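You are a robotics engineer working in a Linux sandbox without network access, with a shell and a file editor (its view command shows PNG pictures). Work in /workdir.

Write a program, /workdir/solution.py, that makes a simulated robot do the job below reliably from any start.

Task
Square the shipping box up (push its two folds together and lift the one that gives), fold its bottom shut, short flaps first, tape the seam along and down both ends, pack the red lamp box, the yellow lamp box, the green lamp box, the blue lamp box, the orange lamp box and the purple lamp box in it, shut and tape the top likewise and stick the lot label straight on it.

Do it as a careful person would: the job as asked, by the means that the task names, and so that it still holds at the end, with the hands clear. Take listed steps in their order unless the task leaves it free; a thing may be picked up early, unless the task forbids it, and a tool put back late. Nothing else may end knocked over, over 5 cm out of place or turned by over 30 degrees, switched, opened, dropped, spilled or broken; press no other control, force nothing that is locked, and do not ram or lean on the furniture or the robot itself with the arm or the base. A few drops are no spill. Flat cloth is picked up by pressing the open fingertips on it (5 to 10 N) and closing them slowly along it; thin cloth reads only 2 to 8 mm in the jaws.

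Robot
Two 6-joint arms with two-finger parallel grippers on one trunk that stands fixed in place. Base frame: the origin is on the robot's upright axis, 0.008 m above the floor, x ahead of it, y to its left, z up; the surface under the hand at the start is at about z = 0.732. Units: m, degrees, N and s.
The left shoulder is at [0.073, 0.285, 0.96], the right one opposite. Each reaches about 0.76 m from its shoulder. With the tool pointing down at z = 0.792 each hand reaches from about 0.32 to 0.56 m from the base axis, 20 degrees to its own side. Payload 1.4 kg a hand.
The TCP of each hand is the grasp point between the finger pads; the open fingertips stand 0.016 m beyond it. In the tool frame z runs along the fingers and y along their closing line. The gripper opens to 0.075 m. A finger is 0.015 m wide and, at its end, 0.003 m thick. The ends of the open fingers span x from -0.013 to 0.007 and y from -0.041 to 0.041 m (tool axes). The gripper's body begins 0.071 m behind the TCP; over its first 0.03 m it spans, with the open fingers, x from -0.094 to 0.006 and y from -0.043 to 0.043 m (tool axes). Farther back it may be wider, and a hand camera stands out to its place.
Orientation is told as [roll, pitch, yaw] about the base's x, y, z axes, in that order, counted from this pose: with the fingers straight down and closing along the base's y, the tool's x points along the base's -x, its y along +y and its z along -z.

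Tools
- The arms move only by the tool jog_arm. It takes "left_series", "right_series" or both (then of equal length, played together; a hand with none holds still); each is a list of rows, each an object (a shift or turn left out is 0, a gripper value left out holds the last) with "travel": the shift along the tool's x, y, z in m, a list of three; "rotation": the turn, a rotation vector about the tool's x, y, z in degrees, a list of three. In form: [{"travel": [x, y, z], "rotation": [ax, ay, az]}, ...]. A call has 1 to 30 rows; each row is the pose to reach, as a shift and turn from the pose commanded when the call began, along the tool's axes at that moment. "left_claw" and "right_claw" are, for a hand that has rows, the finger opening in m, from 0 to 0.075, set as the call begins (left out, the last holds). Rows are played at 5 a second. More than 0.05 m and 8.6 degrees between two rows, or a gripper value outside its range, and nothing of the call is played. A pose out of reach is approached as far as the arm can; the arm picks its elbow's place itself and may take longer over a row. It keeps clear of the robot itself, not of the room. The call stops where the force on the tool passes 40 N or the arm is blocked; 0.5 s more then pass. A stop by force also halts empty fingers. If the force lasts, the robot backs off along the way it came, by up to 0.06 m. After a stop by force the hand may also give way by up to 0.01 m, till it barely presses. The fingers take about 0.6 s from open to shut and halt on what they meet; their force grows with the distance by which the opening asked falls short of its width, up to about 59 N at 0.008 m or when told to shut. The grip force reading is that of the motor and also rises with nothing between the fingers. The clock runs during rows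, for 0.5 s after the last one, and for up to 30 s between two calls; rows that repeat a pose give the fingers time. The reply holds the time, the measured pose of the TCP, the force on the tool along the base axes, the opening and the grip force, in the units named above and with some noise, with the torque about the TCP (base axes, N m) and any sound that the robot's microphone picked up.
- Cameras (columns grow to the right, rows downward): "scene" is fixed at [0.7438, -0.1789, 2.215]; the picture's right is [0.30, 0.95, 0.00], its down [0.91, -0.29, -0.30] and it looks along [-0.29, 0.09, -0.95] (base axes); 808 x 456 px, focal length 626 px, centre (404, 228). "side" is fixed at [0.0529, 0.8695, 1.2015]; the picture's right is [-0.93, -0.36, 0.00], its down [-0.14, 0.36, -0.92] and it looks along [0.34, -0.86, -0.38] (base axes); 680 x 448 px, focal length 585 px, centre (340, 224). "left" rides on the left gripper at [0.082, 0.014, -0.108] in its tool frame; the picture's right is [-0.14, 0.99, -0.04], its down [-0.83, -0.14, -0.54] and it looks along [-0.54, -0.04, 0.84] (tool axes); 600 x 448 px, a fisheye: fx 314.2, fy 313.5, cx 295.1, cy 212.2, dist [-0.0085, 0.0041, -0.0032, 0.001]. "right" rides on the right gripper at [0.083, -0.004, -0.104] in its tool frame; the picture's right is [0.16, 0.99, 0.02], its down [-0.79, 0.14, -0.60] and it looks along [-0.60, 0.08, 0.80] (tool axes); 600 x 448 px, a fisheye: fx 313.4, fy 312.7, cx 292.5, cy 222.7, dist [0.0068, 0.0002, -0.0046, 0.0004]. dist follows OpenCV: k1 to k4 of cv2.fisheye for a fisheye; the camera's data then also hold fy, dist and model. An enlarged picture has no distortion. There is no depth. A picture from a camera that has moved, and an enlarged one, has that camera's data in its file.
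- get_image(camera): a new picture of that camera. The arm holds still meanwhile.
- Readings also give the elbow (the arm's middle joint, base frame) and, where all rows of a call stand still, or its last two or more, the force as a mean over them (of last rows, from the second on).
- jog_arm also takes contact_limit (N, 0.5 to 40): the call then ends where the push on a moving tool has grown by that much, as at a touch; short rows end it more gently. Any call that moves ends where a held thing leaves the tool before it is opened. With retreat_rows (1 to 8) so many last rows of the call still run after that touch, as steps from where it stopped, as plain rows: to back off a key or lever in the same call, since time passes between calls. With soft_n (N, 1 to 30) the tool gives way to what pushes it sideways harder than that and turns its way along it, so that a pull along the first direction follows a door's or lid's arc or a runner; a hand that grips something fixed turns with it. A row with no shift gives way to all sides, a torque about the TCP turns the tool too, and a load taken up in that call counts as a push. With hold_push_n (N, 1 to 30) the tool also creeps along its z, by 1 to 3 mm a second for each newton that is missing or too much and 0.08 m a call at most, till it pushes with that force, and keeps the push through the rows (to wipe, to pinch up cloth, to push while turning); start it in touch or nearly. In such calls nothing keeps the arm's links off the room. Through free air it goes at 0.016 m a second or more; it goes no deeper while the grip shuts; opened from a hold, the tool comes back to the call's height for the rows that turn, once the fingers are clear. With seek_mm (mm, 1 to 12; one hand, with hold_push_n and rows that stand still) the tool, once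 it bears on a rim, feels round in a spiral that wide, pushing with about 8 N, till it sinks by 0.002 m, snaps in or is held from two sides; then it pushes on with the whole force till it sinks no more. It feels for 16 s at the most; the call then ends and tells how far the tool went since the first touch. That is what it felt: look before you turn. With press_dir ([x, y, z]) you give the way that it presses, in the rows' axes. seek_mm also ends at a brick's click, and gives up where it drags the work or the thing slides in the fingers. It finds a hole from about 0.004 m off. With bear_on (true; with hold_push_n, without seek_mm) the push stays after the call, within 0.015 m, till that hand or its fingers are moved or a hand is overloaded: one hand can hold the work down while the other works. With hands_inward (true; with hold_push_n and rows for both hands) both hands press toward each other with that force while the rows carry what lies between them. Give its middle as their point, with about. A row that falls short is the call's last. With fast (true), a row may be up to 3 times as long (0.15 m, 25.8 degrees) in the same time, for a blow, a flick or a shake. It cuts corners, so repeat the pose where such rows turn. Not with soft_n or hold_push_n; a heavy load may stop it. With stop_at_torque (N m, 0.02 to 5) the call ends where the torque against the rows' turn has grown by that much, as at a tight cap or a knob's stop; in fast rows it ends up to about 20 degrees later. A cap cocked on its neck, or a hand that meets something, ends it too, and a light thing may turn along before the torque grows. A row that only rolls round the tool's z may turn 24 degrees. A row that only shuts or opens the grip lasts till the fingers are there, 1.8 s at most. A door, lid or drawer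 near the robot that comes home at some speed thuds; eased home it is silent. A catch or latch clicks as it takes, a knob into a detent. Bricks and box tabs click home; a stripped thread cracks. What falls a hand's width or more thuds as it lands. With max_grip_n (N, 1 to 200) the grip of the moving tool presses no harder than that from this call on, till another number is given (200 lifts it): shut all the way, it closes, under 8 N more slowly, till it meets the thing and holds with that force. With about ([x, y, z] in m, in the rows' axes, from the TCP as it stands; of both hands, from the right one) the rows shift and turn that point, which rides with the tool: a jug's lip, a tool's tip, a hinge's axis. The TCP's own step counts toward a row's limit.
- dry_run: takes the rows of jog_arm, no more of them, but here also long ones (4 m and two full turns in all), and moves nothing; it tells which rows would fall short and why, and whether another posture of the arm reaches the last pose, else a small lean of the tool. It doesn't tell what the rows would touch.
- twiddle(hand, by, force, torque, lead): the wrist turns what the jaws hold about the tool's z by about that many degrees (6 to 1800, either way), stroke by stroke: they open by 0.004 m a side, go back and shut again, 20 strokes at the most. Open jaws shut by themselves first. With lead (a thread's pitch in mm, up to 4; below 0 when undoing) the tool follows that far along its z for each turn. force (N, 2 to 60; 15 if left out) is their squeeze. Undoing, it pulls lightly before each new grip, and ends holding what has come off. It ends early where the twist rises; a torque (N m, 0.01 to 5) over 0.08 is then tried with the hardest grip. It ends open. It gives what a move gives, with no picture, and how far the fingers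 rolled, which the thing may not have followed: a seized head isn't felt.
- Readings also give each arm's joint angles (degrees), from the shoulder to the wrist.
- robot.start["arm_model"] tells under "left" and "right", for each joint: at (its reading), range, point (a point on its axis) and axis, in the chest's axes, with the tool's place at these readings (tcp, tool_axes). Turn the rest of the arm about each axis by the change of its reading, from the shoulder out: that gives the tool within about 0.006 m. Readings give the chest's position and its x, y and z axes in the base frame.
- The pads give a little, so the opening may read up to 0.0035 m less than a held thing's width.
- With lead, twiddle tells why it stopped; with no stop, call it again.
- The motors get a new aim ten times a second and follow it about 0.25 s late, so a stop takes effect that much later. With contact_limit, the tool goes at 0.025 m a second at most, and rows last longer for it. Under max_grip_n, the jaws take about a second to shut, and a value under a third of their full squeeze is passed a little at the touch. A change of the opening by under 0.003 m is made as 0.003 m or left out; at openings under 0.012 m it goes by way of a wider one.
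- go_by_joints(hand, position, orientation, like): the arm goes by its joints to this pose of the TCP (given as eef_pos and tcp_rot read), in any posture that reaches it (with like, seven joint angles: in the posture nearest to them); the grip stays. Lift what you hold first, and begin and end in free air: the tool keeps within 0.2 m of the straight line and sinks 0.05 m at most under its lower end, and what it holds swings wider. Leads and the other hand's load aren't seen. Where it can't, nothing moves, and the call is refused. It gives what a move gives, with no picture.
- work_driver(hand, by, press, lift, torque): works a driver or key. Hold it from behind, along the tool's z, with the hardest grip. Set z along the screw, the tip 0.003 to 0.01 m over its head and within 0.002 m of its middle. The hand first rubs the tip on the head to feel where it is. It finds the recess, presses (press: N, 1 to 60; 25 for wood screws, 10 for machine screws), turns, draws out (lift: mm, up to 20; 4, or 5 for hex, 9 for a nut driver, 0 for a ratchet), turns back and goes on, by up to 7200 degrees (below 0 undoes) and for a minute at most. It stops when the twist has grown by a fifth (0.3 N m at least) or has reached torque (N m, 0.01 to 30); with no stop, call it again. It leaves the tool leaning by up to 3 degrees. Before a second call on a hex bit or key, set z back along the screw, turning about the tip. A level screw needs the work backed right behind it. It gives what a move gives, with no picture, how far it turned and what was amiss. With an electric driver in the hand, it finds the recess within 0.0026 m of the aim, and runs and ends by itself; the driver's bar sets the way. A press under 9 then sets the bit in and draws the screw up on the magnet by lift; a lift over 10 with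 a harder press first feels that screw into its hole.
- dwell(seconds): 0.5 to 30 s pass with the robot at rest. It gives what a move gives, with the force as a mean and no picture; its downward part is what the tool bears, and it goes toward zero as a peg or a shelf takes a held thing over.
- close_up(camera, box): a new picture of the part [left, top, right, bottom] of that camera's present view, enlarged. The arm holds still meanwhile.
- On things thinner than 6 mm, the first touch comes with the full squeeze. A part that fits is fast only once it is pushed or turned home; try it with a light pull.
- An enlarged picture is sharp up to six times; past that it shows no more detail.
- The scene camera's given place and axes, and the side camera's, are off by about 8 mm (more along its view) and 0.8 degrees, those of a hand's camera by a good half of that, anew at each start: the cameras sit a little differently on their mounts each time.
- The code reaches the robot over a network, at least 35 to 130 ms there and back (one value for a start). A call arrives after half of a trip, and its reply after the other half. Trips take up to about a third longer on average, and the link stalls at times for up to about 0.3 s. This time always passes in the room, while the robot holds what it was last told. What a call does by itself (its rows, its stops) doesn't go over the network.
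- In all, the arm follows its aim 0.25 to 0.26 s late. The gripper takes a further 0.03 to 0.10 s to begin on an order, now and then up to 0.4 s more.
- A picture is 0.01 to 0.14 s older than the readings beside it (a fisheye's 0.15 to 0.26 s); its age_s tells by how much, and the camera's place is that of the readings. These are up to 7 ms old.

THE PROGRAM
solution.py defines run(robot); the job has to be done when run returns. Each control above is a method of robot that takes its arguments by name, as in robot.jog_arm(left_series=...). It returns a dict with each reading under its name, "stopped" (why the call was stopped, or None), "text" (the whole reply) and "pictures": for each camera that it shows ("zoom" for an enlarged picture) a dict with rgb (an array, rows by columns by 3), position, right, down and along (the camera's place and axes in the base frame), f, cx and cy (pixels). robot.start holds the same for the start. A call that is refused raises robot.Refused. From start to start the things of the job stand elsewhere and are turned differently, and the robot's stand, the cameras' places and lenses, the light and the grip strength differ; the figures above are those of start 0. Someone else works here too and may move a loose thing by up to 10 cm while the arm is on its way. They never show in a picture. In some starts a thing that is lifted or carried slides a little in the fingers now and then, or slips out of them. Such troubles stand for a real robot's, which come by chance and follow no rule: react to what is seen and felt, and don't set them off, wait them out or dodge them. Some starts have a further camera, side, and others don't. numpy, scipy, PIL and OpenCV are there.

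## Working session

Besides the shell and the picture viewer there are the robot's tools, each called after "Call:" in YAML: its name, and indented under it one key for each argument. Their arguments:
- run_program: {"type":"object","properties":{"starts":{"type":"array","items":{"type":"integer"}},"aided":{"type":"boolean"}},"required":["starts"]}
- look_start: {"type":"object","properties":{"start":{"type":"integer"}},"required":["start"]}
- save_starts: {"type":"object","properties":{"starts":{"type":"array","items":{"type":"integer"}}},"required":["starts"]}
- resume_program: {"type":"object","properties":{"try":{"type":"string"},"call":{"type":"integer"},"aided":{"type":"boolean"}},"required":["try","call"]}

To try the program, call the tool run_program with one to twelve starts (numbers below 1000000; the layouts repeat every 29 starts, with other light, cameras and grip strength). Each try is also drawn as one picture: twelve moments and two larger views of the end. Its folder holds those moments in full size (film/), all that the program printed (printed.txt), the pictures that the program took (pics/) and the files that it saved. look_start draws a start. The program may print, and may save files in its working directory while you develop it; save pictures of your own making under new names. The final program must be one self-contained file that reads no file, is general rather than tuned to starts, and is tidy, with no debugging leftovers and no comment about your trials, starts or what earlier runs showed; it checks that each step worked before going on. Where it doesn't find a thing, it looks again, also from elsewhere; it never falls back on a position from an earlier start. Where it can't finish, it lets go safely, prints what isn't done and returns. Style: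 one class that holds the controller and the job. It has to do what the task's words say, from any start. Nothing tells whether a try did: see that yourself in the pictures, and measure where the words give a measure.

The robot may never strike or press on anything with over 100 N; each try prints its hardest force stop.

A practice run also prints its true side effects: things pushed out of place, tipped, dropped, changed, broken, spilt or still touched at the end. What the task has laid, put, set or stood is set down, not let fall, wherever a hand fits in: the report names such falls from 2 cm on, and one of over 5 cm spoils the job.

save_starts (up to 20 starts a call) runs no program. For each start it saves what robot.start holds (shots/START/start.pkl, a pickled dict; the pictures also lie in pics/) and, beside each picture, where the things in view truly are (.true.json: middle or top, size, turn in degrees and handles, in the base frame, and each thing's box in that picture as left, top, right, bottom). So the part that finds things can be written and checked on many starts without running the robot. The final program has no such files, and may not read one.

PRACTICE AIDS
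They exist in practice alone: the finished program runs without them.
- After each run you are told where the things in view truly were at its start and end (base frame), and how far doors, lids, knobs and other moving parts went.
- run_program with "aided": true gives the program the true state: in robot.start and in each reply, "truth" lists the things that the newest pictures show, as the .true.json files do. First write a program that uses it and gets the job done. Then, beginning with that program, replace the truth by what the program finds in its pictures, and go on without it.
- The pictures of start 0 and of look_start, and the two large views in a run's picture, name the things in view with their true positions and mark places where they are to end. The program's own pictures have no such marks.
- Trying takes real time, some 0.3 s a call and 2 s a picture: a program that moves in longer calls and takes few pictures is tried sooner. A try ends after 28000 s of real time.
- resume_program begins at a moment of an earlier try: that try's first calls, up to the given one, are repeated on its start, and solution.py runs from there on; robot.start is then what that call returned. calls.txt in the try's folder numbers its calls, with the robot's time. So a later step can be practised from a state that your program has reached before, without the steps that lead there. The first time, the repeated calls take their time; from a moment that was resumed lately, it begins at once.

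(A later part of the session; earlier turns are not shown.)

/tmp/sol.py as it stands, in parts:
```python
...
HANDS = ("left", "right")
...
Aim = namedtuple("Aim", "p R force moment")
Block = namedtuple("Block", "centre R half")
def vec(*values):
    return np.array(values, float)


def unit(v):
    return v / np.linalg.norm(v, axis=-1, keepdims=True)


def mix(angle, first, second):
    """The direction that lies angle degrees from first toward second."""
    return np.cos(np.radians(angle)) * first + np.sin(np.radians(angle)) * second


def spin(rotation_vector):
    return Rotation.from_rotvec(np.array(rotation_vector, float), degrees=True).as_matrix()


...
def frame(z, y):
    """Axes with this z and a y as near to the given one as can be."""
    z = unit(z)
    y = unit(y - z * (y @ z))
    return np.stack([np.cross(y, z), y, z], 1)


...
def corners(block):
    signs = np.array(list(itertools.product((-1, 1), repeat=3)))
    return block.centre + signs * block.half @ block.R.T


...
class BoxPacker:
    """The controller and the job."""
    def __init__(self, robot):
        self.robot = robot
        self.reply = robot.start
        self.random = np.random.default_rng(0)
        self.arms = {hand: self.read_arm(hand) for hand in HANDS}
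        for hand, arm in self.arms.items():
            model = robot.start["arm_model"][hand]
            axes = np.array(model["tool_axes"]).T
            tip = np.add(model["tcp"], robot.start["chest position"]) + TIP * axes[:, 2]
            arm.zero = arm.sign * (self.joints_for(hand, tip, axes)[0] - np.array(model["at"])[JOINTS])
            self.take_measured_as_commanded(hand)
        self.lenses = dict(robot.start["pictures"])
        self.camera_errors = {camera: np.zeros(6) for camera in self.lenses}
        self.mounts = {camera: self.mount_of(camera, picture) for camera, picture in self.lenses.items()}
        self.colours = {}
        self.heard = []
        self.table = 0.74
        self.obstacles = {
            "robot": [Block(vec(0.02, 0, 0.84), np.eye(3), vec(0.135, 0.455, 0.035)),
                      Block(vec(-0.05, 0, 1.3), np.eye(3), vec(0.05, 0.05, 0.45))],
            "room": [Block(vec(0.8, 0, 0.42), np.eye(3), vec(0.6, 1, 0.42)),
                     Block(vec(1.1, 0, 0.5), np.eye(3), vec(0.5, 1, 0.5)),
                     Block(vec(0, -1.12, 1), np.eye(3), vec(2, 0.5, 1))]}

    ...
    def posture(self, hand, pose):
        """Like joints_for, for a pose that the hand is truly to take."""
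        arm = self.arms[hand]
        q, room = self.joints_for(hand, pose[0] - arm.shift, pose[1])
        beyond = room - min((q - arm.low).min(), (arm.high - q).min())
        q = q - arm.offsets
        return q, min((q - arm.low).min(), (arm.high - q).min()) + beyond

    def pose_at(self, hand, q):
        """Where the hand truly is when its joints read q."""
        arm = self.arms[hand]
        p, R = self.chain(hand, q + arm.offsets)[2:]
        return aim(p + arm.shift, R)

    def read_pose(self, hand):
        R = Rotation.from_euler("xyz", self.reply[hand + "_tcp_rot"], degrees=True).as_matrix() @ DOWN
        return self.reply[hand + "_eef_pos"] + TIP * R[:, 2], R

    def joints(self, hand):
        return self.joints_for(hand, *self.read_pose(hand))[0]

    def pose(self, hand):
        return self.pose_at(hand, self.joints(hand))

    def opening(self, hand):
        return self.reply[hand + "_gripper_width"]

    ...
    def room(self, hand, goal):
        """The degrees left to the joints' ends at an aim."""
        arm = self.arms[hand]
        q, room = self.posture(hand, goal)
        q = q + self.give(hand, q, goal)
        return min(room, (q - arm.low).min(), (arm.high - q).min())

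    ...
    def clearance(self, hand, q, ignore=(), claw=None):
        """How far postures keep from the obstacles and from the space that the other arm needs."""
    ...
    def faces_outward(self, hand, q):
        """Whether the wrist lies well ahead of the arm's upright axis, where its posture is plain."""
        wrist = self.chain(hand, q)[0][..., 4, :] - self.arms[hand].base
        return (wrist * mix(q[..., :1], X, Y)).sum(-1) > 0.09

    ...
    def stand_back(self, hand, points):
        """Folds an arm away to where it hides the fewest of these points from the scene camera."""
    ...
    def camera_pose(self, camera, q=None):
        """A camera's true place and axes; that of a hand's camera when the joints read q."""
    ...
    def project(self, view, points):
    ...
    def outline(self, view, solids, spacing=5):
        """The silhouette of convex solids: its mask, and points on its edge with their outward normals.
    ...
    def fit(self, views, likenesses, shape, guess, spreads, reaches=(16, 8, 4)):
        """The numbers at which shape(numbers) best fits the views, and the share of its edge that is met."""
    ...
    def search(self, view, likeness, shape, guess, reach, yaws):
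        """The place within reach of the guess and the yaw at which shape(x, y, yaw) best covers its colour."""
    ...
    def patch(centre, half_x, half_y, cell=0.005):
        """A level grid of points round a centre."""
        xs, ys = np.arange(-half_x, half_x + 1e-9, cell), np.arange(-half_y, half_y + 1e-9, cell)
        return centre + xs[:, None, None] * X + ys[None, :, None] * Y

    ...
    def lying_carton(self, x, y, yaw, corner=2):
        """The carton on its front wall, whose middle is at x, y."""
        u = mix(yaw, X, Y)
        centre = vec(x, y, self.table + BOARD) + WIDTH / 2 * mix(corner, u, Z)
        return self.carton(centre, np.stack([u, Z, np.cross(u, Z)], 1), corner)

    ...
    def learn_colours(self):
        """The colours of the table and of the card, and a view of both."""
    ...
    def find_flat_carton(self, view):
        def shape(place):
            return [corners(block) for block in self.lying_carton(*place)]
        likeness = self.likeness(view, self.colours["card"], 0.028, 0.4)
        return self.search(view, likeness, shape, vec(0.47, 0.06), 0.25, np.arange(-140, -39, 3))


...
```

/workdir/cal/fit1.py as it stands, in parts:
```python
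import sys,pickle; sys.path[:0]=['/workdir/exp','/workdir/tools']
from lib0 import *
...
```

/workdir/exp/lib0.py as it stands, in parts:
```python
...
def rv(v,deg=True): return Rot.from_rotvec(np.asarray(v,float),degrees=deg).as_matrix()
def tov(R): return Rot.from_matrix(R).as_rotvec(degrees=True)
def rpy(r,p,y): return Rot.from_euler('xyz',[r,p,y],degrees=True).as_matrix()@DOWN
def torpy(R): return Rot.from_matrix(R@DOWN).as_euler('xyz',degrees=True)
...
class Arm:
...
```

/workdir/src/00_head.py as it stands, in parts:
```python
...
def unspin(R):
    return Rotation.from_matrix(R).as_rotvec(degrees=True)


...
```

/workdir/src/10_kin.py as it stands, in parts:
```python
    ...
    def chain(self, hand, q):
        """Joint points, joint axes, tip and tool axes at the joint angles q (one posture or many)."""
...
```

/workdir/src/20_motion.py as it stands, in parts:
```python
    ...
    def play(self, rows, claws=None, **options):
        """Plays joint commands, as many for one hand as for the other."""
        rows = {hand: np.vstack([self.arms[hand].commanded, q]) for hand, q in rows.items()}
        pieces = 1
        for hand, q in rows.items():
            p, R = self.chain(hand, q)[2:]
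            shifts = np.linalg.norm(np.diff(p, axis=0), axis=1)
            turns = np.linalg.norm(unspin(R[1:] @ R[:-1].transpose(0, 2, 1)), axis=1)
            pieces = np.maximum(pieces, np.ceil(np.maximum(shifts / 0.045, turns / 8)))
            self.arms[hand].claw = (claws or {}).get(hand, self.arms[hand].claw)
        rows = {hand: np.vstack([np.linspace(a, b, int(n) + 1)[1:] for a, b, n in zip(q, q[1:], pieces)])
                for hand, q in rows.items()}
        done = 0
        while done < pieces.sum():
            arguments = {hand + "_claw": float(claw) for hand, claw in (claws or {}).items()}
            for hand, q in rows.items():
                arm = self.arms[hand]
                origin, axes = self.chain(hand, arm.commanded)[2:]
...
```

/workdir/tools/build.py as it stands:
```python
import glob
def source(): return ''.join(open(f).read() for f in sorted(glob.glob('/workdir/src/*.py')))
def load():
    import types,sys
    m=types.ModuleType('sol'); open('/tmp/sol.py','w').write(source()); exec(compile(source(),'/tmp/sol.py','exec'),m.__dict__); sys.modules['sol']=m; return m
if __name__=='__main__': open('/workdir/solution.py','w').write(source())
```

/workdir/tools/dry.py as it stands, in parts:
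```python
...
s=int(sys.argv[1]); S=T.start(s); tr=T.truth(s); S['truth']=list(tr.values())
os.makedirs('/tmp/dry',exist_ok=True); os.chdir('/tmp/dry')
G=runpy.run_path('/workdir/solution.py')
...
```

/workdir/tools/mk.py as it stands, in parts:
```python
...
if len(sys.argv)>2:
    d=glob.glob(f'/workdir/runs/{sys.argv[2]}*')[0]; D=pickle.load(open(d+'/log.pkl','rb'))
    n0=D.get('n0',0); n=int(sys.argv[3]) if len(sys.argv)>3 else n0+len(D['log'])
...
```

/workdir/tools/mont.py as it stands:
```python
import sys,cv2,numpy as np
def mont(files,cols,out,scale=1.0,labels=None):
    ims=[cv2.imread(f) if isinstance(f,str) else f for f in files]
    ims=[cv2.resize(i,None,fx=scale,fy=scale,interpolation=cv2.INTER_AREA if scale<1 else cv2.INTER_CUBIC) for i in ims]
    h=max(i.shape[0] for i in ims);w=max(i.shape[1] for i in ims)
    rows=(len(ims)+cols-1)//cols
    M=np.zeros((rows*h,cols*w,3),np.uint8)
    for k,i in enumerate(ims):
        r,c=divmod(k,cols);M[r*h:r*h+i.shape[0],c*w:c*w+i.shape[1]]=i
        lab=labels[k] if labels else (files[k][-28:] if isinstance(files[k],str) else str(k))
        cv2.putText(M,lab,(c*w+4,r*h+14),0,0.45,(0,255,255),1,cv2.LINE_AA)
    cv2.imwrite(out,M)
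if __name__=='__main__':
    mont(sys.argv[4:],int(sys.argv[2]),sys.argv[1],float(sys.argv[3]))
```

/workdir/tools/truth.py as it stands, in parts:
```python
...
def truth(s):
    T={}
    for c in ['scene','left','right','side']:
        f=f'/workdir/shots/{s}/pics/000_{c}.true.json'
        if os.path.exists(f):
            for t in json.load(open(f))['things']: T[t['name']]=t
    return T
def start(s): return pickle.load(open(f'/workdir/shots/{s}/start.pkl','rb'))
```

View /workdir/view/a.png

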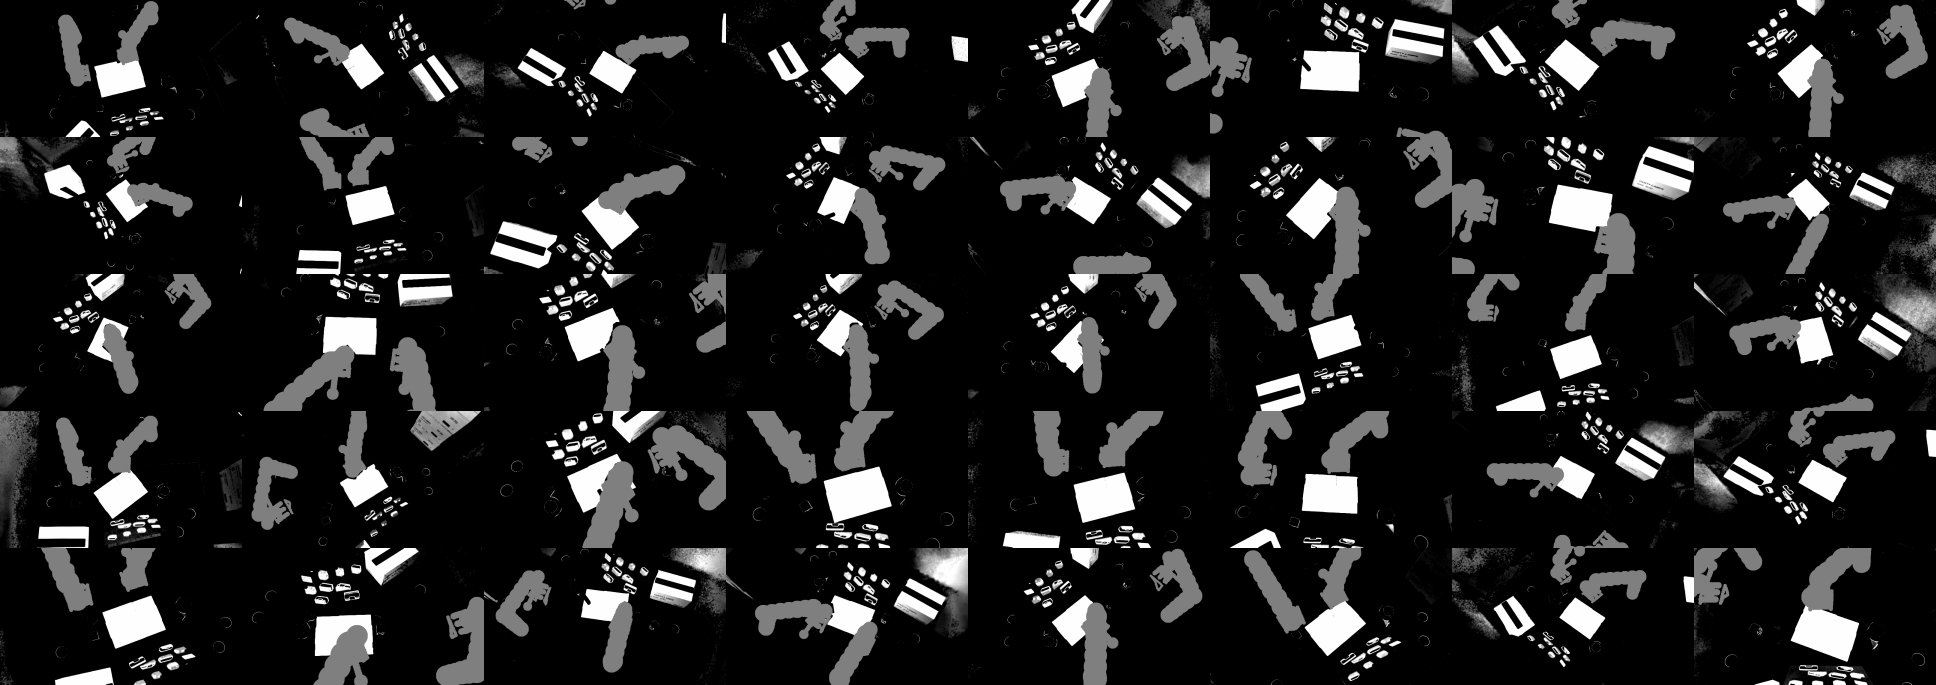

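```bash
cd /workdir
cat > src/38_calib.py <<'E'
    # ------------------------------------------------------------------ calibration

    def viewpoints(self, hand, points, count, farthest=0.42):
        """Postures, as unlike each other as can be, from which a hand's camera sees the points."""
        arm = self.arms[hand]
        q = self.random.uniform(np.maximum(arm.low + 5, (-75, -45, 0, -70, 30, -110)),
                                np.minimum(arm.high - 5, (75, 80, 160, 90, 150, 110)), (60000, 6))
        eyes, axes = self.camera_pose(hand, q)
        sight = points.mean(0) - eyes
        seen = (points - eyes[:, None]) @ axes
        across, down = np.moveaxis(np.degrees(np.arctan2(seen[..., :2], seen[..., 2:])), -1, 0)
        good = ((np.abs(across) < 50) & (down > -40) & (down < 36)).all(1) & (unit(sight)[:, 2] < -0.6)
        q, distance = q[good], np.linalg.norm(sight[good], axis=1)
        good = (self.clearance(hand, q) > 0.035) & self.faces_outward(hand, q)
        q, distance = q[good], distance[good]
        if len(q) < count:
            raise RuntimeError(f"the {hand} camera has no clear view")
        q = q[distance <= max(farthest, np.percentile(distance, 40))]
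        chosen = [q[np.abs(q - self.joints(hand)).max(1).argmin()]]
        while len(chosen) < count:
            apart = np.linalg.norm((q[:, None] - chosen) * (1, 0.7, 0.7, 1, 1, 0.5), axis=2)
            chosen.append(q[apart.min(1).argmax()])
        return sorted(chosen, key=lambda posture: posture[5])

E
cat > tools/harness.py <<'E'

# ======================================================================= dev harness
import pickle, base64, zlib, traceback, time
np.set_printoptions(precision=4, suppress=True, linewidth=190)
_out = open('out.txt', 'w')
def P(*a): print(*a, file=_out, flush=True)
def _pack(o):
    if isinstance(o, Aim): return ('__Aim', tuple(o))
    if isinstance(o, Block): return ('__Block', tuple(o))
    if isinstance(o, SimpleNamespace): return ('__NS', _pack(vars(o)))
    if isinstance(o, dict): return {k: _pack(v) for k, v in o.items()}
    if isinstance(o, (list, tuple)): return type(o)(_pack(v) for v in o)
    return o
def _unpack(o):
    if isinstance(o, tuple) and len(o) == 2 and isinstance(o[0], str) and o[0].startswith('__'):
        return Aim(*o[1]) if o[0] == '__Aim' else Block(*o[1]) if o[0] == '__Block' else SimpleNamespace(**_unpack(o[1]))
    if isinstance(o, dict): return {k: _unpack(v) for k, v in o.items()}
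    if isinstance(o, (list, tuple)): return type(o)(_unpack(v) for v in o)
    return o
class Halt(BaseException): pass
class Dev(BoxPacker):
    def __init__(s, robot, state=None):
        s.views = []; s.states = {}; s.truth = {t['name']: t for t in robot.start.get('truth', [])}; s.fresh = {}; s.n = 0
        if state: s.__dict__.update(_unpack(state)); s.robot = robot
        else: BoxPacker.__init__(s, robot)
        for l in s.lenses.values():
            if 'shape' in l: l['rgb'] = np.zeros(l['shape'], np.uint8)
    def state(s):
        d = {k: v for k, v in vars(s).items() if k not in ('robot', 'views', 'states') and not callable(v)}
        d['reply'] = {k: v for k, v in s.reply.items() if k not in ('pictures', 'truth')}
        d['lenses'] = {c: dict({k: v for k, v in l.items() if k != 'rgb'}, shape=l['rgb'].shape) for c, l in s.lenses.items()}
        return zlib.compress(pickle.dumps(_pack(d)))
    def mark(s, tag=''):
        s.states[s.n] = s.state()
        if tag: P(f'== [{s.n}] t={s.reply.get("clock")} {tag}'); s.states[tag] = s.n
    def call(s, tool, **k):
        s.n += 1
        try: r = BoxPacker.call(s, tool, **k)
        except s.robot.Refused as e: P(f'[{s.n}] REFUSED', tool, str(e)[:150]); raise
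        if 'truth' in r: s.fresh = {t['name']: t for t in r['truth']}; s.truth.update(s.fresh)
        for l in r['text'].split('\n'):
            if any(w in l for w in ('stopped', 'out of reach', 'leant')) or ('heard' in l and l.strip('heard: rip,')): P(f'[{s.n}] !!', l[:170])
        return r
    def look(s, *a, **k):
        v = BoxPacker.look(s, *a, **k); v.n = s.n
        s.views.append(_pack(SimpleNamespace(**{k: x for k, x in vars(v).items() if k != 'rgb'}, truth=s.fresh))); s.mark()
        return v
    def command(s, hand, goal):
        q = BoxPacker.command(s, hand, goal); r = s.room(hand, goal)
        if r < getattr(s, 'worst', (0,))[0]: s.worst = (round(r, 1), hand, s.posture(hand, goal)[0].round())
        return q
    def move(s, *a, **k):
        s.worst = (0,); BoxPacker.move(s, *a, **k); s.mark()
        if s.worst[0] < -2: P(f'[{s.n}] reach', *s.worst)
    def travel(s, *a, **k):
        s.worst = (0,); BoxPacker.travel(s, *a, **k); s.mark()
        if s.worst[0] < -2: P(f'[{s.n}] reach (travel)', *s.worst)
    def short(s, tag=''):
        t = s.fresh; b = t.get('shipping box', {})
        P(f'  [{s.n}] {tag} T:', b.get('centre'), b.get('yaw'), b.get('tilt'), 'in', t.get('shipping box inside', {}).get('top'), 'th', [v['now'] for k, v in t.items() if 'wall' in k][:2],
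          ' '.join(k[13] + k.split()[3][0] + '=' + str(int(v['now'])) for k, v in sorted(t.items()) if 'flap' in k))
    def peek(s, tag='', at=None, size=0.16, camera='side'):
        at = vec(0.44, 0.03, 0.85) if at is None else at
        s.look(camera, corners(Block(at, np.eye(3), np.full(3, size)))); s.short(tag)
    def dump(s): pickle.dump(dict(views=s.views, states=s.states), open('log.pkl', 'wb'))
def run(robot):
    s = Dev(robot, STATE and pickle.loads(zlib.decompress(base64.b64decode(STATE))))
    try: main(s)
    except BaseException: P('ABORT', traceback.format_exc()[-700:])
    s.mark('end'); s.dump()
E
cat > tools/dev.py <<'E'
"""dev.py script [runprefix call|tag]: builds solution.py = src + harness + dev/script.py"""
import sys,glob,pickle,base64,os; sys.path[:0]=['/workdir/tools']; import build
def text(script,state=None):
    return build.source()+open('/workdir/tools/harness.py').read()+f'STATE={state and base64.b64encode(state)!r}\n'+(open('/workdir/tools/logs.py').read() if os.path.exists('/workdir/tools/logs.py') else '')+open(f'/workdir/dev/{script}.py').read()
def getstate(run,key):
    d=glob.glob(f'/workdir/runs/{run}')+glob.glob(f'/workdir/runs/{run}*'); S=pickle.load(open(d[0]+'/log.pkl','rb'))['states']; n=int(key) if str(key).isdigit() else S[key]
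    return d[0],n,S[n]
if __name__=='__main__':
    st=None
    if len(sys.argv)>2: d,n,st=getstate(*sys.argv[2:4]); print(d,n)
    open('/workdir/solution.py','w').write(text(sys.argv[1],st))
E
cat > tools/off.py <<'E'
"""offline access: from off import *; b,views=replay(run[,key])"""
import sys,os,glob,types; sys.path[:0]=['/workdir/tools']; import build,dev
os.makedirs('/tmp/dry',exist_ok=True); os.chdir('/tmp/dry')
_src=build.source()+open('/workdir/tools/harness.py').read(); open('/tmp/sol.py','w').write(_src); exec(compile(_src,'/tmp/sol.py','exec'))
def replay(run,key='end'):
    d,n,st=dev.getstate(run,key); b=Dev(SimpleNamespace(start={}),pickle.loads(zlib.decompress(st)))
    V=_unpack(pickle.load(open(d+'/log.pkl','rb'))['views'])
    for v in V: v.rgb=cv2.imread(glob.glob(f'{d}/pics/{v.n:03d}_*.png')[0])[...,::-1].copy()
    return b,V
def draw(b,v,solids,im=None,col=(0,0,255)):
    im=v.rgb[...,::-1].copy() if im is None else im; _,w,n=b.outline(v,solids,3)
    for p in b.project(v,w@np.vstack(solids)): cv2.circle(im,tuple(np.round(p).astype(int).tolist()),1,col,-1)
    return im
def mont(ims,cols,size=None):
    size=size or ims[0].shape[1::-1]; ims=[cv2.resize(i if i.ndim==3 else cv2.cvtColor(np.uint8(127+127*i),cv2.COLOR_GRAY2BGR),size,interpolation=cv2.INTER_AREA) for i in ims]; ims+=[ims[0]*0]*(-len(ims)%cols)
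    cv2.imwrite('/workdir/view/a.png',np.vstack([np.hstack(ims[i:i+cols]) for i in range(0,len(ims),cols)]))
E
mkdir -p dev; cat > dev/d1.py <<'E'
def main(s):
    area=s.patch(vec(0.5,0,0.75),0.22,0.55,0.11).reshape(-1,3)
    for h in HANDS[::-1]: s.stand_back(h,area)
    v=s.learn_colours(); x,sc=s.find_flat_carton(v); P(x,sc); s.flat=x
    s.look('scene',s.patch(vec(0.47,0.36,0.78),0.22,0.28).reshape(-1,3)); s.look('scene',s.patch(vec(0.48,-0.37,0.8),0.24,0.27).reshape(-1,3))
    u=mix(x[2],X,Y); pts=corners(Block(vec(*x[:2],s.table)+0.075*u,frame(Z,np.cross(Z,u)),vec(.16,.11,0)))[::2]
    s.look('scene',np.vstack([corners(k) for k in s.lying_carton(*x)])[:,None].repeat(1,1).reshape(-1,3)*1.25-0.25*pts.mean(0))
    for h in HANDS:
        for q in s.viewpoints(h,pts,8): P(h,q.round()); s.travel(h,s.pose_at(h,q)); s.look(h)
        s.stand_back(h,area)
E
cat > tools/dry2.py <<'E'
"""dry2.py start: runs solution.py against a kinematic stand-in that always shows the start pictures"""
import sys,os,runpy,numpy as np; sys.path[:0]=['/workdir/tools','/workdir/exp']
from lib0 import rv,rpy,torpy,Arm,V,tov; import truth as T
class Fake:
    class Refused(Exception): pass
    def __init__(s,S):
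        s.S=S; s.A={h:Arm(S['arm_model'][h]) for h in('left','right')}; s.t=0
        s.pose={h:(V(*S[h+'_eef_pos']),rpy(*S[h+'_tcp_rot'])) for h in s.A}; s.w={h:.075 for h in s.A}; s.start=s.rep()
    def rep(s):
        r=dict(s.S); r['stopped']=None; r['text']=''; r['clock']=round(s.t)
        for h in s.A: r[h+'_eef_pos']=s.pose[h][0]; r[h+'_tcp_rot']=torpy(s.pose[h][1]); r[h+'_gripper_width']=s.w[h]
        r['pictures']=dict(s.S['pictures'],zoom=s.S['pictures']['scene']); return r
    def jog_arm(s,**k):
        for h in s.A:
            s.w[h]=k.get(h+'_claw',s.w[h]); p,R=s.pose[h]
            for x in k.get(h+'_series',[]):
                n=(p+R@x['travel'],R@rv(x['rotation'])); assert np.linalg.norm(n[0]-s.pose[h][0])<.05 and np.linalg.norm(tov(n[1]@s.pose[h][1].T))<8.6; s.pose[h]=n
        s.t+=0.6+0.2*max(len(k.get(h+'_series',[])) for h in s.A); return s.rep()
    def go_by_joints(s,hand,position,orientation,like=None): s.pose[hand]=(V(*position),rpy(*orientation)); return s.rep()
    def __getattr__(s,n): return lambda **k:s.rep()
if __name__=='__main__':
    os.makedirs('/tmp/dry',exist_ok=True); os.chdir('/tmp/dry'); runpy.run_path('/workdir/solution.py')['run'](Fake(T.start(int(sys.argv[1])))); print(open('out.txt').read())
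E
python3 tools/dev.py d1; time python3 tools/dry2.py 3; python3 tools/dry2.py 23 | tail -4
```

```text
ABORT ^
  File "/workdir/solution.py", line 315, in play
    reply = self.call("jog_arm", **arguments, **options)
  File "/workdir/solution.py", line 730, in call
    try: r = BoxPacker.call(s, tool, **k)
             ~~~~~~~~~~~~~~^^^^^^^^^^^^^^
  File "/workdir/solution.py", line 282, in call
    reply = getattr(self.robot, tool)(**arguments)
  File "/workdir/tools/dry2.py", line 17, in jog_arm
    n=(p+R@x['travel'],R@rv(x['rotation'])); assert np.linalg.norm(n[0]-s.pose[h][0])<.05 and np.linalg.norm(tov(n[1]@s.pose[h][1].T))<8.6; s.pose[h]=n
                                                    ^^^^^^^^^^^^^^^^^^^^^^^^^^^^^^^^^^^^^^^^^^^^^^^^^^^^^^^^^^^^^^^^^^^^^^^^^^^^^^^^^^^^^^
AssertionError

== [4] t=1 end

AssertionError

== [4] t=3 end

real	0m0.900s
user	0m0.688s
sys	0m0.124s
```

```bash
cd /workdir && cat > tools/ed.py <<'E'
def sub(f,a,b,n=1):
    f='/workdir/'+f if '/' in f else __import__('glob').glob(f'/workdir/src/{f}*')[0]; s=open(f).read()
    assert s.count(a)>=1 and (n==0 or s.count(a)==n),(f,a,s.count(a)); open(f,'w').write(s.replace(a,b))
def method(f,name,new):
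    import re
    f=__import__('glob').glob(f'/workdir/src/{f}*')[0]; s=open(f).read()
    m=re.search(r'(    @staticmethod\n)?    def %s\(.*?\n\n(?=    def |    @|    # ---|\Z)'%name,s,re.S); assert m,name
    open(f,'w').write(s[:m.start()]+(new.strip('\n')+'\n\n' if new else '')+s[m.end():])
E
cat > tools/show.py <<'E'
import sys,re; sys.path[:0]=['/workdir/tools']; import build; s=build.source()
for n in sys.argv[1:]: print(re.search(r'    def %s\(.*?\n\n(?=    def |    @|    # ---|\ndef |\Z)'%n,s,re.S).group(0),end='')
E
PYTHONPATH=tools python3 - <<'E'
from ed import *
sub('20',"""            p, R = self.chain(hand, q)[2:]
            shifts = np.linalg.norm(np.diff(p, axis=0), axis=1)
            turns = np.linalg.norm(unspin(R[1:] @ R[:-1].transpose(0, 2, 1)), axis=1)
            pieces = np.maximum(pieces, np.ceil(np.maximum(shifts / 0.045, turns / 8)))
""","""            p, R = self.chain(hand, np.linspace(q[:-1], q[1:], 11))[2:]
            shifts = np.linalg.norm(np.diff(p, axis=0), axis=2)
            turns = np.degrees(np.linalg.norm(np.diff(R, axis=0), axis=(2, 3))) / np.sqrt(2)
            pieces = np.maximum(pieces, np.ceil(10 * np.maximum(shifts / 0.045, turns / 8).max(0)))
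""")
E
python3 tools/dev.py d1; time python3 tools/dry2.py 3; for s in 0 5 8 14 23 20 34; do python3 tools/dry2.py $s | tail -2; done
```

```text
[  0.4753   0.0706 -89.    ] 0.87141275
left [  -2.  -13.  124.   20.   51. -108.]
left [ 21. -23. 151. -10. 103. -91.]
left [ 34.  54.  48.  80. 106. -55.]
left [ 15.  -7. 105.  63.  86. -17.]
left [-23.   1. 138.  78.  34.  60.]
left [ 30.  14. 104.  22.  61. 102.]
left [ 14.  47.  36.  77.  64. 104.]
left [  4. -15. 155. -16.  31. 105.]
right [  62.   42.   55.   70.  147. -108.]
right [  55.  -11.  143.   -2.  133. -106.]
right [ 26.  -6. 119.  49.  66.   4.]
right [31. 53. 35. 67. 67. 91.]
right [ 59. -30. 158. -32. 108.  96.]
right [ 14.  -3. 133. -11.  40. 100.]
right [-23.  22. 107.  62.  31. 102.]
right [ 73.  34.  65.  42. 139. 103.]
== [58] t=58 end

== [58] t=52 end

== [58] t=58 end

== [58] t=56 end

== [59] t=60 end

== [58] t=60 end

== [58] t=58 end

== [59] t=63 end

real	0m1.588s
user	0m1.404s
sys	0m0.313s
```

Call:
run_program:
  starts: [3,14,5,20,23,34]
  aided: true

```text
start 3: the program ran to its end; ended at 78 s after 58 calls; force stops 0; side effects: none; picture: runs/075_start3/film.png
truly, at the start (base frame, m): shipping box middle [0.472, 0.069, 0.735], turned -88.0 degrees; red lamp box middle [0.316, -0.224, 0.777], turned 42.0 degrees; shipping box inside top [0.423, 0.068, 0.811], turned -88.0 degrees; yellow lamp box middle [0.383, -0.257, 0.777], turned -160.0 degrees; green lamp box middle [0.384, -0.418, 0.777], turned -133.0 degrees; blue lamp box middle [0.371, -0.509, 0.777], turned 38.0 degrees; orange lamp box middle [0.493, -0.281, 0.777], turned 177.0 degrees; purple lamp box middle [0.378, -0.332, 0.777], turned -2.0 degrees; lot label middle [0.499, 0.501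, 0.808], turned -67.0 degrees; shipping box front bottom flap middle [0.379, 0.066, 0.735], turned to 0.0 degrees (shut 90.0, open 0.0); shipping box back bottom flap middle [0.383, -0.083, 0.744], turned to 0.0 degrees (shut 90.0, open 0.0); shipping box left bottom flap middle [0.382, 0.102, 0.741], turned to 0.0 degrees (shut 90.0, open 0.0); shipping box back wall middle [0.477, -0.081, 0.744], turned to 178.0 degrees (shut 90.0, open 0.0); shipping box left wall middle [0.471, 0.104, 0.741], turned to 2.0 degrees (shut 90.0, open 0.0); shipping box back top flap middle [0.57, -0.078, 0.744], turned to 0.0 degrees (shut 90.0, open 0.0); shipping box left top flap middle [0.561, 0.107, 0.741], turned to 0.0 degrees (shut 90.0, open 0.0)
truly, at the end (base frame, m): shipping box middle [0.472, 0.069, 0.735], turned -88.0 degrees; red lamp box middle [0.316, -0.224, 0.777], turned 42.0 degrees; shipping box inside top [0.423, 0.068, 0.811], turned -88.0 degrees; yellow lamp box middle [0.383, -0.257, 0.777], turned -160.0 degrees; green lamp box middle [0.384, -0.418, 0.777], turned -133.0 degrees; blue lamp box middle [0.371, -0.509, 0.777], turned 38.0 degrees; orange lamp box middle [0.493, -0.281, 0.777], turned 177.0 degrees; purple lamp box middle [0.378, -0.332, 0.777], turned -2.0 degrees; lot label middle [0.499, 0.501, 0.808], turned -67.0 degrees; shipping box right bottom flap middle [0.388, -0.118, 0.737], turned to -0.0 degrees (shut 90.0, open 0.0); shipping box back bottom flap middle [0.383, -0.083, 0.744], turned to 0.0 degrees (shut 90.0, open 0.0); blue tape gun middle [0.446, 0.343, 0.762], turned 5.0 degrees; shipping box back wall middle [0.477, -0.081, 0.744], turned to 178.0 degrees (shut 90.0, open 0.0); label feeder middle [0.535, 0.516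, 0.77], turned -67.0 degrees
truly, parts that move: shipping box front bottom flap turns from 90 (shut) to 0 (open) degrees: 0 at the start, 0 to 0 on the way, 0 at the end; shipping box back bottom flap turns from 90 (shut) to 0 (open) degrees: 0 at the start, 0 to 0 on the way, 0 at the end; shipping box left bottom flap turns from 90 (shut) to 0 (open) degrees: 0 at the start, 0 to 0 on the way, 0 at the end; shipping box back wall turns from 90 (shut) to 0 (open) degrees: 178 at the start, 178 to 178 on the way, 178 at the end; shipping box left wall turns from 90 (shut) to 0 (open) degrees: 2 at the start, 2 to 2 on the way, 2 at the end; shipping box back top flap turns from 90 (shut) to 0 (open) degrees: 0 at the start, 0 to 0 on the way, 0 at the end; shipping box left top flap turns from 90 (shut) to 0 (open) degrees: 0 at the start, 0 to 0 on the way, 0 at the end; shipping box front top flap turns from 90 (shut) to 0 (open) degrees: 0 at the start, 0 to 0 on the way, 0 at the end

start 14: the program ran to its end; ended at 80 s after 59 calls; force stops 0; side effects: none; picture: runs/075_start14/film.png
truly, at the start (base frame, m): shipping box middle [0.521, -0.067, 0.739], turned -90.0 degrees; red lamp box middle [0.452, -0.467, 0.78], turned 172.0 degrees; shipping box inside top [0.472, -0.066, 0.816], turned -90.0 degrees; yellow lamp box middle [0.341, -0.311, 0.78], turned 48.0 degrees; green lamp box middle [0.332, -0.506, 0.78], turned -105.0 degrees; blue lamp box middle [0.542, -0.489, 0.78], turned 118.0 degrees; orange lamp box middle [0.336, -0.582, 0.78], turned 62.0 degrees; purple lamp box middle [0.587, -0.393, 0.78], turned 124.0 degrees; lot label middle [0.502, 0.366, 0.812], turned -84.0 degrees; shipping box back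 bottom flap middle [0.427, -0.216, 0.748], turned to 0.0 degrees (shut 90.0, open 0.0); shipping box right bottom flap middle [0.431, -0.251, 0.742], turned to -0.0 degrees (shut 90.0, open 0.0); label feeder middle [0.54, 0.369, 0.775], turned -84.0 degrees; blue tape gun middle [0.497, 0.184, 0.766], turned -6.0 degrees; shipping box right wall middle [0.521, -0.252, 0.742], turned to 2.0 degrees (shut 90.0, open 0.0); shipping box back wall middle [0.521, -0.216, 0.748], turned to 178.0 degrees (shut 90.0, open 0.0); shipping box front bottom flap middle [0.427, -0.066, 0.739], turned to 0.0 degrees (shut 90.0, open 0.0)
truly, at the end (base frame, m): shipping box middle [0.521, -0.067, 0.739], turned -90.0 degrees; red lamp box middle [0.452, -0.467, 0.78], turned 172.0 degrees; shipping box inside top [0.472, -0.066, 0.816], turned -90.0 degrees; yellow lamp box middle [0.341, -0.311, 0.78], turned 48.0 degrees; green lamp box middle [0.332, -0.506, 0.78], turned -105.0 degrees; blue lamp box middle [0.542, -0.489, 0.78], turned 118.0 degrees; orange lamp box middle [0.336, -0.582, 0.78], turned 62.0 degrees; purple lamp box middle [0.587, -0.393, 0.78], turned 124.0 degrees; lot label middle [0.502, 0.366, 0.812], turned -84.0 degrees; shipping box back bottom flap middle [0.427, -0.216, 0.748], turned to 0.0 degrees (shut 90.0, open 0.0); shipping box right bottom flap middle [0.431, -0.251, 0.742], turned to -0.0 degrees (shut 90.0, open 0.0)
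truly, parts that move: shipping box back bottom flap turns from 90 (shut) to 0 (open) degrees: 0 at the start, 0 to 0 on the way, 0 at the end; shipping box right bottom flap turns from 90 (shut) to 0 (open) degrees: -0 at the start, -0 to -0 on the way, -0 at the end; shipping box right wall turns from 90 (shut) to 0 (open) degrees: 2 at the start, 2 to 2 on the way, 2 at the end; shipping box back wall turns from 90 (shut) to 0 (open) degrees: 178 at the start, 178 to 178 on the way, 178 at the end; shipping box front bottom flap turns from 90 (shut) to 0 (open) degrees: 0 at the start, 0 to 0 on the way, 0 at the end; shipping box left bottom flap turns from 90 (shut) to 0 (open) degrees: 0 at the start, 0 to 0 on the way, 0 at the end; shipping box left wall turns from 90 (shut) to 0 (open) degrees: 2 at the start, 2 to 2 on the way, 2 at the end; shipping box left top flap turns from 90 (shut) to 0 (open) degrees: 0 at the start, 0 to 0 on the way, 0 at the end

start 5: the program ran to its end; ended at 80 s after 58 calls; force stops 0; side effects: none; picture: runs/075_start5/film.png
truly, at the start (base frame, m): shipping box middle [0.518, -0.016, 0.752], turned -78.0 degrees; red lamp box middle [0.575, -0.354, 0.792], turned 81.0 degrees; shipping box inside top [0.47, -0.026, 0.828], turned -78.0 degrees; yellow lamp box middle [0.492, -0.336, 0.792], turned -145.0 degrees; green lamp box middle [0.386, -0.485, 0.792], turned -48.0 degrees; blue lamp box middle [0.397, -0.329, 0.792], turned -104.0 degrees; orange lamp box middle [0.488, -0.498, 0.792], turned -113.0 degrees; purple lamp box middle [0.401, -0.566, 0.792], turned -125.0 degrees; lot label middle [0.497, 0.397, 0.825], turned -123.0 degrees; label feeder middle [0.529, 0.377, 0.787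], turned -123.0 degrees; blue tape gun middle [0.568, 0.17, 0.779], turned 55.0 degrees; shipping box left bottom flap middle [0.423, 0.0, 0.758], turned to 0.0 degrees (shut 90.0, open 0.0); shipping box left wall middle [0.511, 0.019, 0.758], turned to 2.0 degrees (shut 90.0, open 0.0); packing tape roll middle [0.52, -0.652, 0.772], turned 31.0 degrees; shipping box front bottom flap middle [0.426, -0.035, 0.752], turned to 0.0 degrees (shut 90.0, open 0.0)
truly, at the end (base frame, m): shipping box middle [0.518, -0.016, 0.752], turned -78.0 degrees; red lamp box middle [0.575, -0.354, 0.792], turned 81.0 degrees; shipping box inside top [0.47, -0.026, 0.828], turned -78.0 degrees; yellow lamp box middle [0.492, -0.336, 0.792], turned -145.0 degrees; green lamp box middle [0.386, -0.485, 0.792], turned -48.0 degrees; blue lamp box middle [0.397, -0.329, 0.792], turned -104.0 degrees; orange lamp box middle [0.488, -0.498, 0.792], turned -113.0 degrees; purple lamp box middle [0.401, -0.566, 0.792], turned -125.0 degrees; lot label middle [0.497, 0.397, 0.825], turned -123.0 degrees; label feeder middle [0.529, 0.377, 0.787], turned -123.0 degrees
truly, parts that move: shipping box left bottom flap turns from 90 (shut) to 0 (open) degrees: 0 at the start, 0 to 0 on the way, 0 at the end; shipping box left wall turns from 90 (shut) to 0 (open) degrees: 2 at the start, 2 to 2 on the way, 2 at the end; shipping box front bottom flap turns from 90 (shut) to 0 (open) degrees: 0 at the start, 0 to 0 on the way, 0 at the end; shipping box right bottom flap turns from 90 (shut) to 0 (open) degrees: -0 at the start, -0 to -0 on the way, -0 at the end; shipping box left top flap turns from 90 (shut) to 0 (open) degrees: 0 at the start, 0 to 0 on the way, 0 at the end; shipping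 box front top flap turns from 90 (shut) to 0 (open) degrees: 0 at the start, 0 to 0 on the way, 0 at the end; shipping box back bottom flap turns from 90 (shut) to 0 (open) degrees: 0 at the start, 0 to 0 on the way, 0 at the end; shipping box back wall turns from 90 (shut) to 0 (open) degrees: 178 at the start, 178 to 178 on the way, 178 at the end

start 20: the program ran to its end; ended at 24 s after 19 calls; force stops 0; side effects: none; picture: runs/075_start20/film.png
truly, at the start (base frame, m): shipping box middle [0.417, 0.18, 0.747], turned -86.0 degrees; red lamp box middle [0.336, -0.121, 0.786], turned -69.0 degrees; shipping box inside top [0.367, 0.177, 0.824], turned -86.0 degrees; yellow lamp box middle [0.578, -0.147, 0.786], turned -163.0 degrees; green lamp box middle [0.417, -0.139, 0.786], turned 76.0 degrees; blue lamp box middle [0.346, -0.195, 0.786], turned -71.0 degrees; orange lamp box middle [0.363, -0.388, 0.786], turned 24.0 degrees; purple lamp box middle [0.529, -0.235, 0.786], turned 114.0 degrees; lot label middle [0.336, 0.556, 0.82], turned -88.0 degrees; shipping box back bottom flap middle [0.333, 0.025, 0.756], turned to 0.0 degrees (shut 90.0, open 0.0); shipping box front bottom flap middle [0.323, 0.174, 0.747], turned to 0.0 degrees (shut 90.0, open 0.0); shipping box left bottom flap middle [0.325, 0.21, 0.753], turned to 0.0 degrees (shut 90.0, open 0.0); shipping box back wall middle [0.426, 0.031, 0.756], turned to 178.0 degrees (shut 90.0, open 0.0); shipping box left wall middle [0.415, 0.215, 0.753], turned to 2.0 degrees (shut 90.0, open 0.0); packing tape roll middle [0.514, -0.441, 0.768], turned 18.0 degrees; shipping box back top flap middle [0.52, 0.037, 0.756], turned to 0.0 degrees (shut 90.0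, open 0.0)
truly, at the end (base frame, m): shipping box middle [0.417, 0.18, 0.747], turned -86.0 degrees; red lamp box middle [0.336, -0.121, 0.786], turned -69.0 degrees; shipping box inside top [0.367, 0.177, 0.824], turned -86.0 degrees; yellow lamp box middle [0.578, -0.147, 0.786], turned -163.0 degrees; green lamp box middle [0.417, -0.139, 0.786], turned 76.0 degrees; blue lamp box middle [0.346, -0.195, 0.786], turned -71.0 degrees; orange lamp box middle [0.363, -0.388, 0.786], turned 24.0 degrees; purple lamp box middle [0.529, -0.235, 0.786], turned 114.0 degrees; lot label middle [0.336, 0.556, 0.82], turned -88.0 degrees; shipping box left bottom flap middle [0.325, 0.21, 0.753], turned to 0.0 degrees (shut 90.0, open 0.0); shipping box front bottom flap middle [0.323, 0.174, 0.747], turned to 0.0 degrees (shut 90.0, open 0.0); shipping box left wall middle [0.415, 0.215, 0.753], turned to 2.0 degrees (shut 90.0, open 0.0); blue tape gun middle [0.466, 0.396, 0.774], turned 44.0 degrees; shipping box left top flap middle [0.504, 0.221, 0.753], turned to 0.0 degrees (shut 90.0, open 0.0); label feeder middle [0.374, 0.557, 0.783], turned -88.0 degrees; shipping box back bottom flap middle [0.333, 0.025, 0.756], turned to 0.0 degrees (shut 90.0, open 0.0)
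truly, parts that move: shipping box back bottom flap turns from 90 (shut) to 0 (open) degrees: 0 at the start, 0 to 0 on the way, 0 at the end; shipping box front bottom flap turns from 90 (shut) to 0 (open) degrees: 0 at the start, 0 to 0 on the way, 0 at the end; shipping box left bottom flap turns from 90 (shut) to 0 (open) degrees: 0 at the start, 0 to 0 on the way, 0 at the end; shipping box back wall turns from 90 (shut) to 0 (open) degrees: 178 at the start, 178 to 178 on the way, 178 at the end; shipping box left wall turns from 90 (shut) to 0 (open) degrees: 2 at the start, 2 to 2 on the way, 2 at the end; shipping box back top flap turns from 90 (shut) to 0 (open) degrees: 0 at the start, 0 to 0 on the way, 0 at the end; shipping box right top flap turns from 90 (shut) to 0 (open) degrees: -0 at the start, -0 to -0 on the way, -0 at the end; shipping box left top flap turns from 90 (shut) to 0 (open) degrees: 0 at the start, 0 to 0 on the way, 0 at the end

start 23: the program ran to its end; ended at 82 s after 58 calls; force stops 0; side effects: none; picture: runs/075_start23/film.png
truly, at the start (base frame, m): shipping box middle [0.568, 0.148, 0.751], turned -121.0 degrees; red lamp box middle [0.73, -0.129, 0.792], turned -106.0 degrees; shipping box inside top [0.525, 0.174, 0.828], turned -121.0 degrees; yellow lamp box middle [0.415, -0.121, 0.792], turned -74.0 degrees; green lamp box middle [0.561, -0.339, 0.792], turned -98.0 degrees; blue lamp box middle [0.601, -0.173, 0.792], turned 29.0 degrees; orange lamp box middle [0.47, -0.193, 0.792], turned -64.0 degrees; purple lamp box middle [0.419, -0.292, 0.792], turned 19.0 degrees; lot label middle [0.531, 0.581, 0.824], turned -98.0 degrees; shipping box back bottom flap middle [0.41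, 0.069, 0.76], turned to 0.0 degrees (shut 90.0, open 0.0); shipping box right bottom flap middle [0.395, 0.037, 0.754], turned to -0.0 degrees (shut 90.0, open 0.0); shipping box front bottom flap middle [0.487, 0.197, 0.751], turned to 0.0 degrees (shut 90.0, open 0.0); shipping box back wall middle [0.49, 0.02, 0.76], turned to 178.0 degrees (shut 90.0, open 0.0); shipping box right wall middle [0.471, -0.01, 0.754], turned to 2.0 degrees (shut 90.0, open 0.0); shipping box left bottom flap middle [0.509, 0.225, 0.758], turned to 0.0 degrees (shut 90.0, open 0.0); shipping box left wall middle [0.586, 0.178, 0.758], turned to 2.0 degrees (shut 90.0, open 0.0)
truly, at the end (base frame, m): shipping box middle [0.568, 0.148, 0.751], turned -121.0 degrees; red lamp box middle [0.73, -0.129, 0.792], turned -106.0 degrees; shipping box inside top [0.525, 0.174, 0.828], turned -121.0 degrees; yellow lamp box middle [0.415, -0.121, 0.792], turned -74.0 degrees; green lamp box middle [0.561, -0.339, 0.792], turned -98.0 degrees; blue lamp box middle [0.601, -0.173, 0.792], turned 29.0 degrees; orange lamp box middle [0.47, -0.193, 0.792], turned -64.0 degrees; purple lamp box middle [0.419, -0.292, 0.792], turned 19.0 degrees; lot label middle [0.531, 0.581, 0.824], turned -98.0 degrees
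truly, parts that move: shipping box back bottom flap turns from 90 (shut) to 0 (open) degrees: 0 at the start, 0 to 0 on the way, 0 at the end; shipping box right bottom flap turns from 90 (shut) to 0 (open) degrees: -0 at the start, -0 to -0 on the way, -0 at the end; shipping box front bottom flap turns from 90 (shut) to 0 (open) degrees: 0 at the start, 0 to 0 on the way, 0 at the end; shipping box back wall turns from 90 (shut) to 0 (open) degrees: 178 at the start, 178 to 178 on the way, 178 at the end; shipping box right wall turns from 90 (shut) to 0 (open) degrees: 2 at the start, 2 to 2 on the way, 2 at the end; shipping box left bottom flap turns from 90 (shut) to 0 (open) degrees: 0 at the start, 0 to 0 on the way, 0 at the end; shipping box left wall turns from 90 (shut) to 0 (open) degrees: 2 at the start, 2 to 2 on the way, 2 at the end; shipping box left top flap turns from 90 (shut) to 0 (open) degrees: 0 at the start, 0 to 0 on the way, 0 at the end

start 34: the program ran to its end; ended at 88 s after 59 calls; force stops 0; side effects: none; picture: runs/075_start34/film.png
truly, at the start (base frame, m): shipping box middle [0.518, -0.016, 0.752], turned -78.0 degrees; red lamp box middle [0.575, -0.354, 0.792], turned 81.0 degrees; shipping box inside top [0.47, -0.026, 0.828], turned -78.0 degrees; yellow lamp box middle [0.492, -0.337, 0.792], turned -145.0 degrees; green lamp box middle [0.386, -0.486, 0.792], turned -48.0 degrees; blue lamp box middle [0.397, -0.329, 0.792], turned -104.0 degrees; orange lamp box middle [0.488, -0.498, 0.792], turned -113.0 degrees; purple lamp box middle [0.401, -0.566, 0.792], turned -125.0 degrees; lot label middle [0.498, 0.397, 0.825], turned -123.0 degrees; shipping box back bottom flap middle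 [0.457, -0.182, 0.761], turned to 0.0 degrees (shut 90.0, open 0.0); shipping box right bottom flap middle [0.468, -0.215, 0.754], turned to -0.0 degrees (shut 90.0, open 0.0); label feeder middle [0.529, 0.377, 0.787], turned -123.0 degrees; blue tape gun middle [0.568, 0.17, 0.779], turned 55.0 degrees; shipping box front bottom flap middle [0.426, -0.035, 0.752], turned to 0.0 degrees (shut 90.0, open 0.0); shipping box back wall middle [0.549, -0.163, 0.761], turned to 178.0 degrees (shut 90.0, open 0.0); shipping box left bottom flap middle [0.423, 0.0, 0.758], turned to 0.0 degrees (shut 90.0, open 0.0)
truly, at the end (base frame, m): shipping box middle [0.518, -0.016, 0.752], turned -78.0 degrees; red lamp box middle [0.575, -0.354, 0.792], turned 81.0 degrees; shipping box inside top [0.47, -0.026, 0.828], turned -78.0 degrees; yellow lamp box middle [0.492, -0.337, 0.792], turned -145.0 degrees; green lamp box middle [0.386, -0.486, 0.792], turned -48.0 degrees; blue lamp box middle [0.397, -0.329, 0.792], turned -104.0 degrees; orange lamp box middle [0.488, -0.498, 0.792], turned -113.0 degrees; purple lamp box middle [0.401, -0.566, 0.792], turned -125.0 degrees; lot label middle [0.498, 0.397, 0.825], turned -123.0 degrees; label feeder middle [0.529, 0.377, 0.787], turned -123.0 degrees
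truly, parts that move: shipping box back bottom flap turns from 90 (shut) to 0 (open) degrees: 0 at the start, 0 to 0 on the way, 0 at the end; shipping box right bottom flap turns from 90 (shut) to 0 (open) degrees: -0 at the start, -0 to -0 on the way, -0 at the end; shipping box front bottom flap turns from 90 (shut) to 0 (open) degrees: 0 at the start, 0 to 0 on the way, 0 at the end; shipping box back wall turns from 90 (shut) to 0 (open) degrees: 178 at the start, 178 to 178 on the way, 178 at the end; shipping box left bottom flap turns from 90 (shut) to 0 (open) degrees: 0 at the start, 0 to 0 on the way, 0 at the end; shipping box left wall turns from 90 (shut) to 0 (open) degrees: 2 at the start, 2 to 2 on the way, 2 at the end; shipping box left top flap turns from 90 (shut) to 0 (open) degrees: 0 at the start, 0 to 0 on the way, 0 at the end; shipping box front top flap turns from 90 (shut) to 0 (open) degrees: 0 at the start, 0 to 0 on the way, 0 at the end
```

```bash
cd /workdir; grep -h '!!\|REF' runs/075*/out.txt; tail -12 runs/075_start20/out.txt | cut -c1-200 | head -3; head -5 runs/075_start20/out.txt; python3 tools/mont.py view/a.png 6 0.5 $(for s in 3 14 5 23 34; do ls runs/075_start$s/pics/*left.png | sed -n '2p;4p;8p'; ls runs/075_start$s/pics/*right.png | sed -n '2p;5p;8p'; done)
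```

```text
[18] !! left hand out of reach, approached as far as the arm can: row 12 (row 12: the arm would meet the robot's body; short by 0.009 m and 7.0 degrees)
                                                    ~~~~~~~~^^^^^^^^^^^^^^^^^^
  File "solution.py", line 748, in travel
    s.worst = (0,); BoxPacker.travel(s, *a, **k); s.mark()
[  0.4062   0.1928 -89.    ] 0.84209204
left [  31.   22.   92.   50.  114. -101.]
left [ -17.    5.  101.   70.   55. -100.]
left [  9. -34. 152.  16.  90. -85.]
left [ -0. -31. 138.  64.  87.  18.]
```

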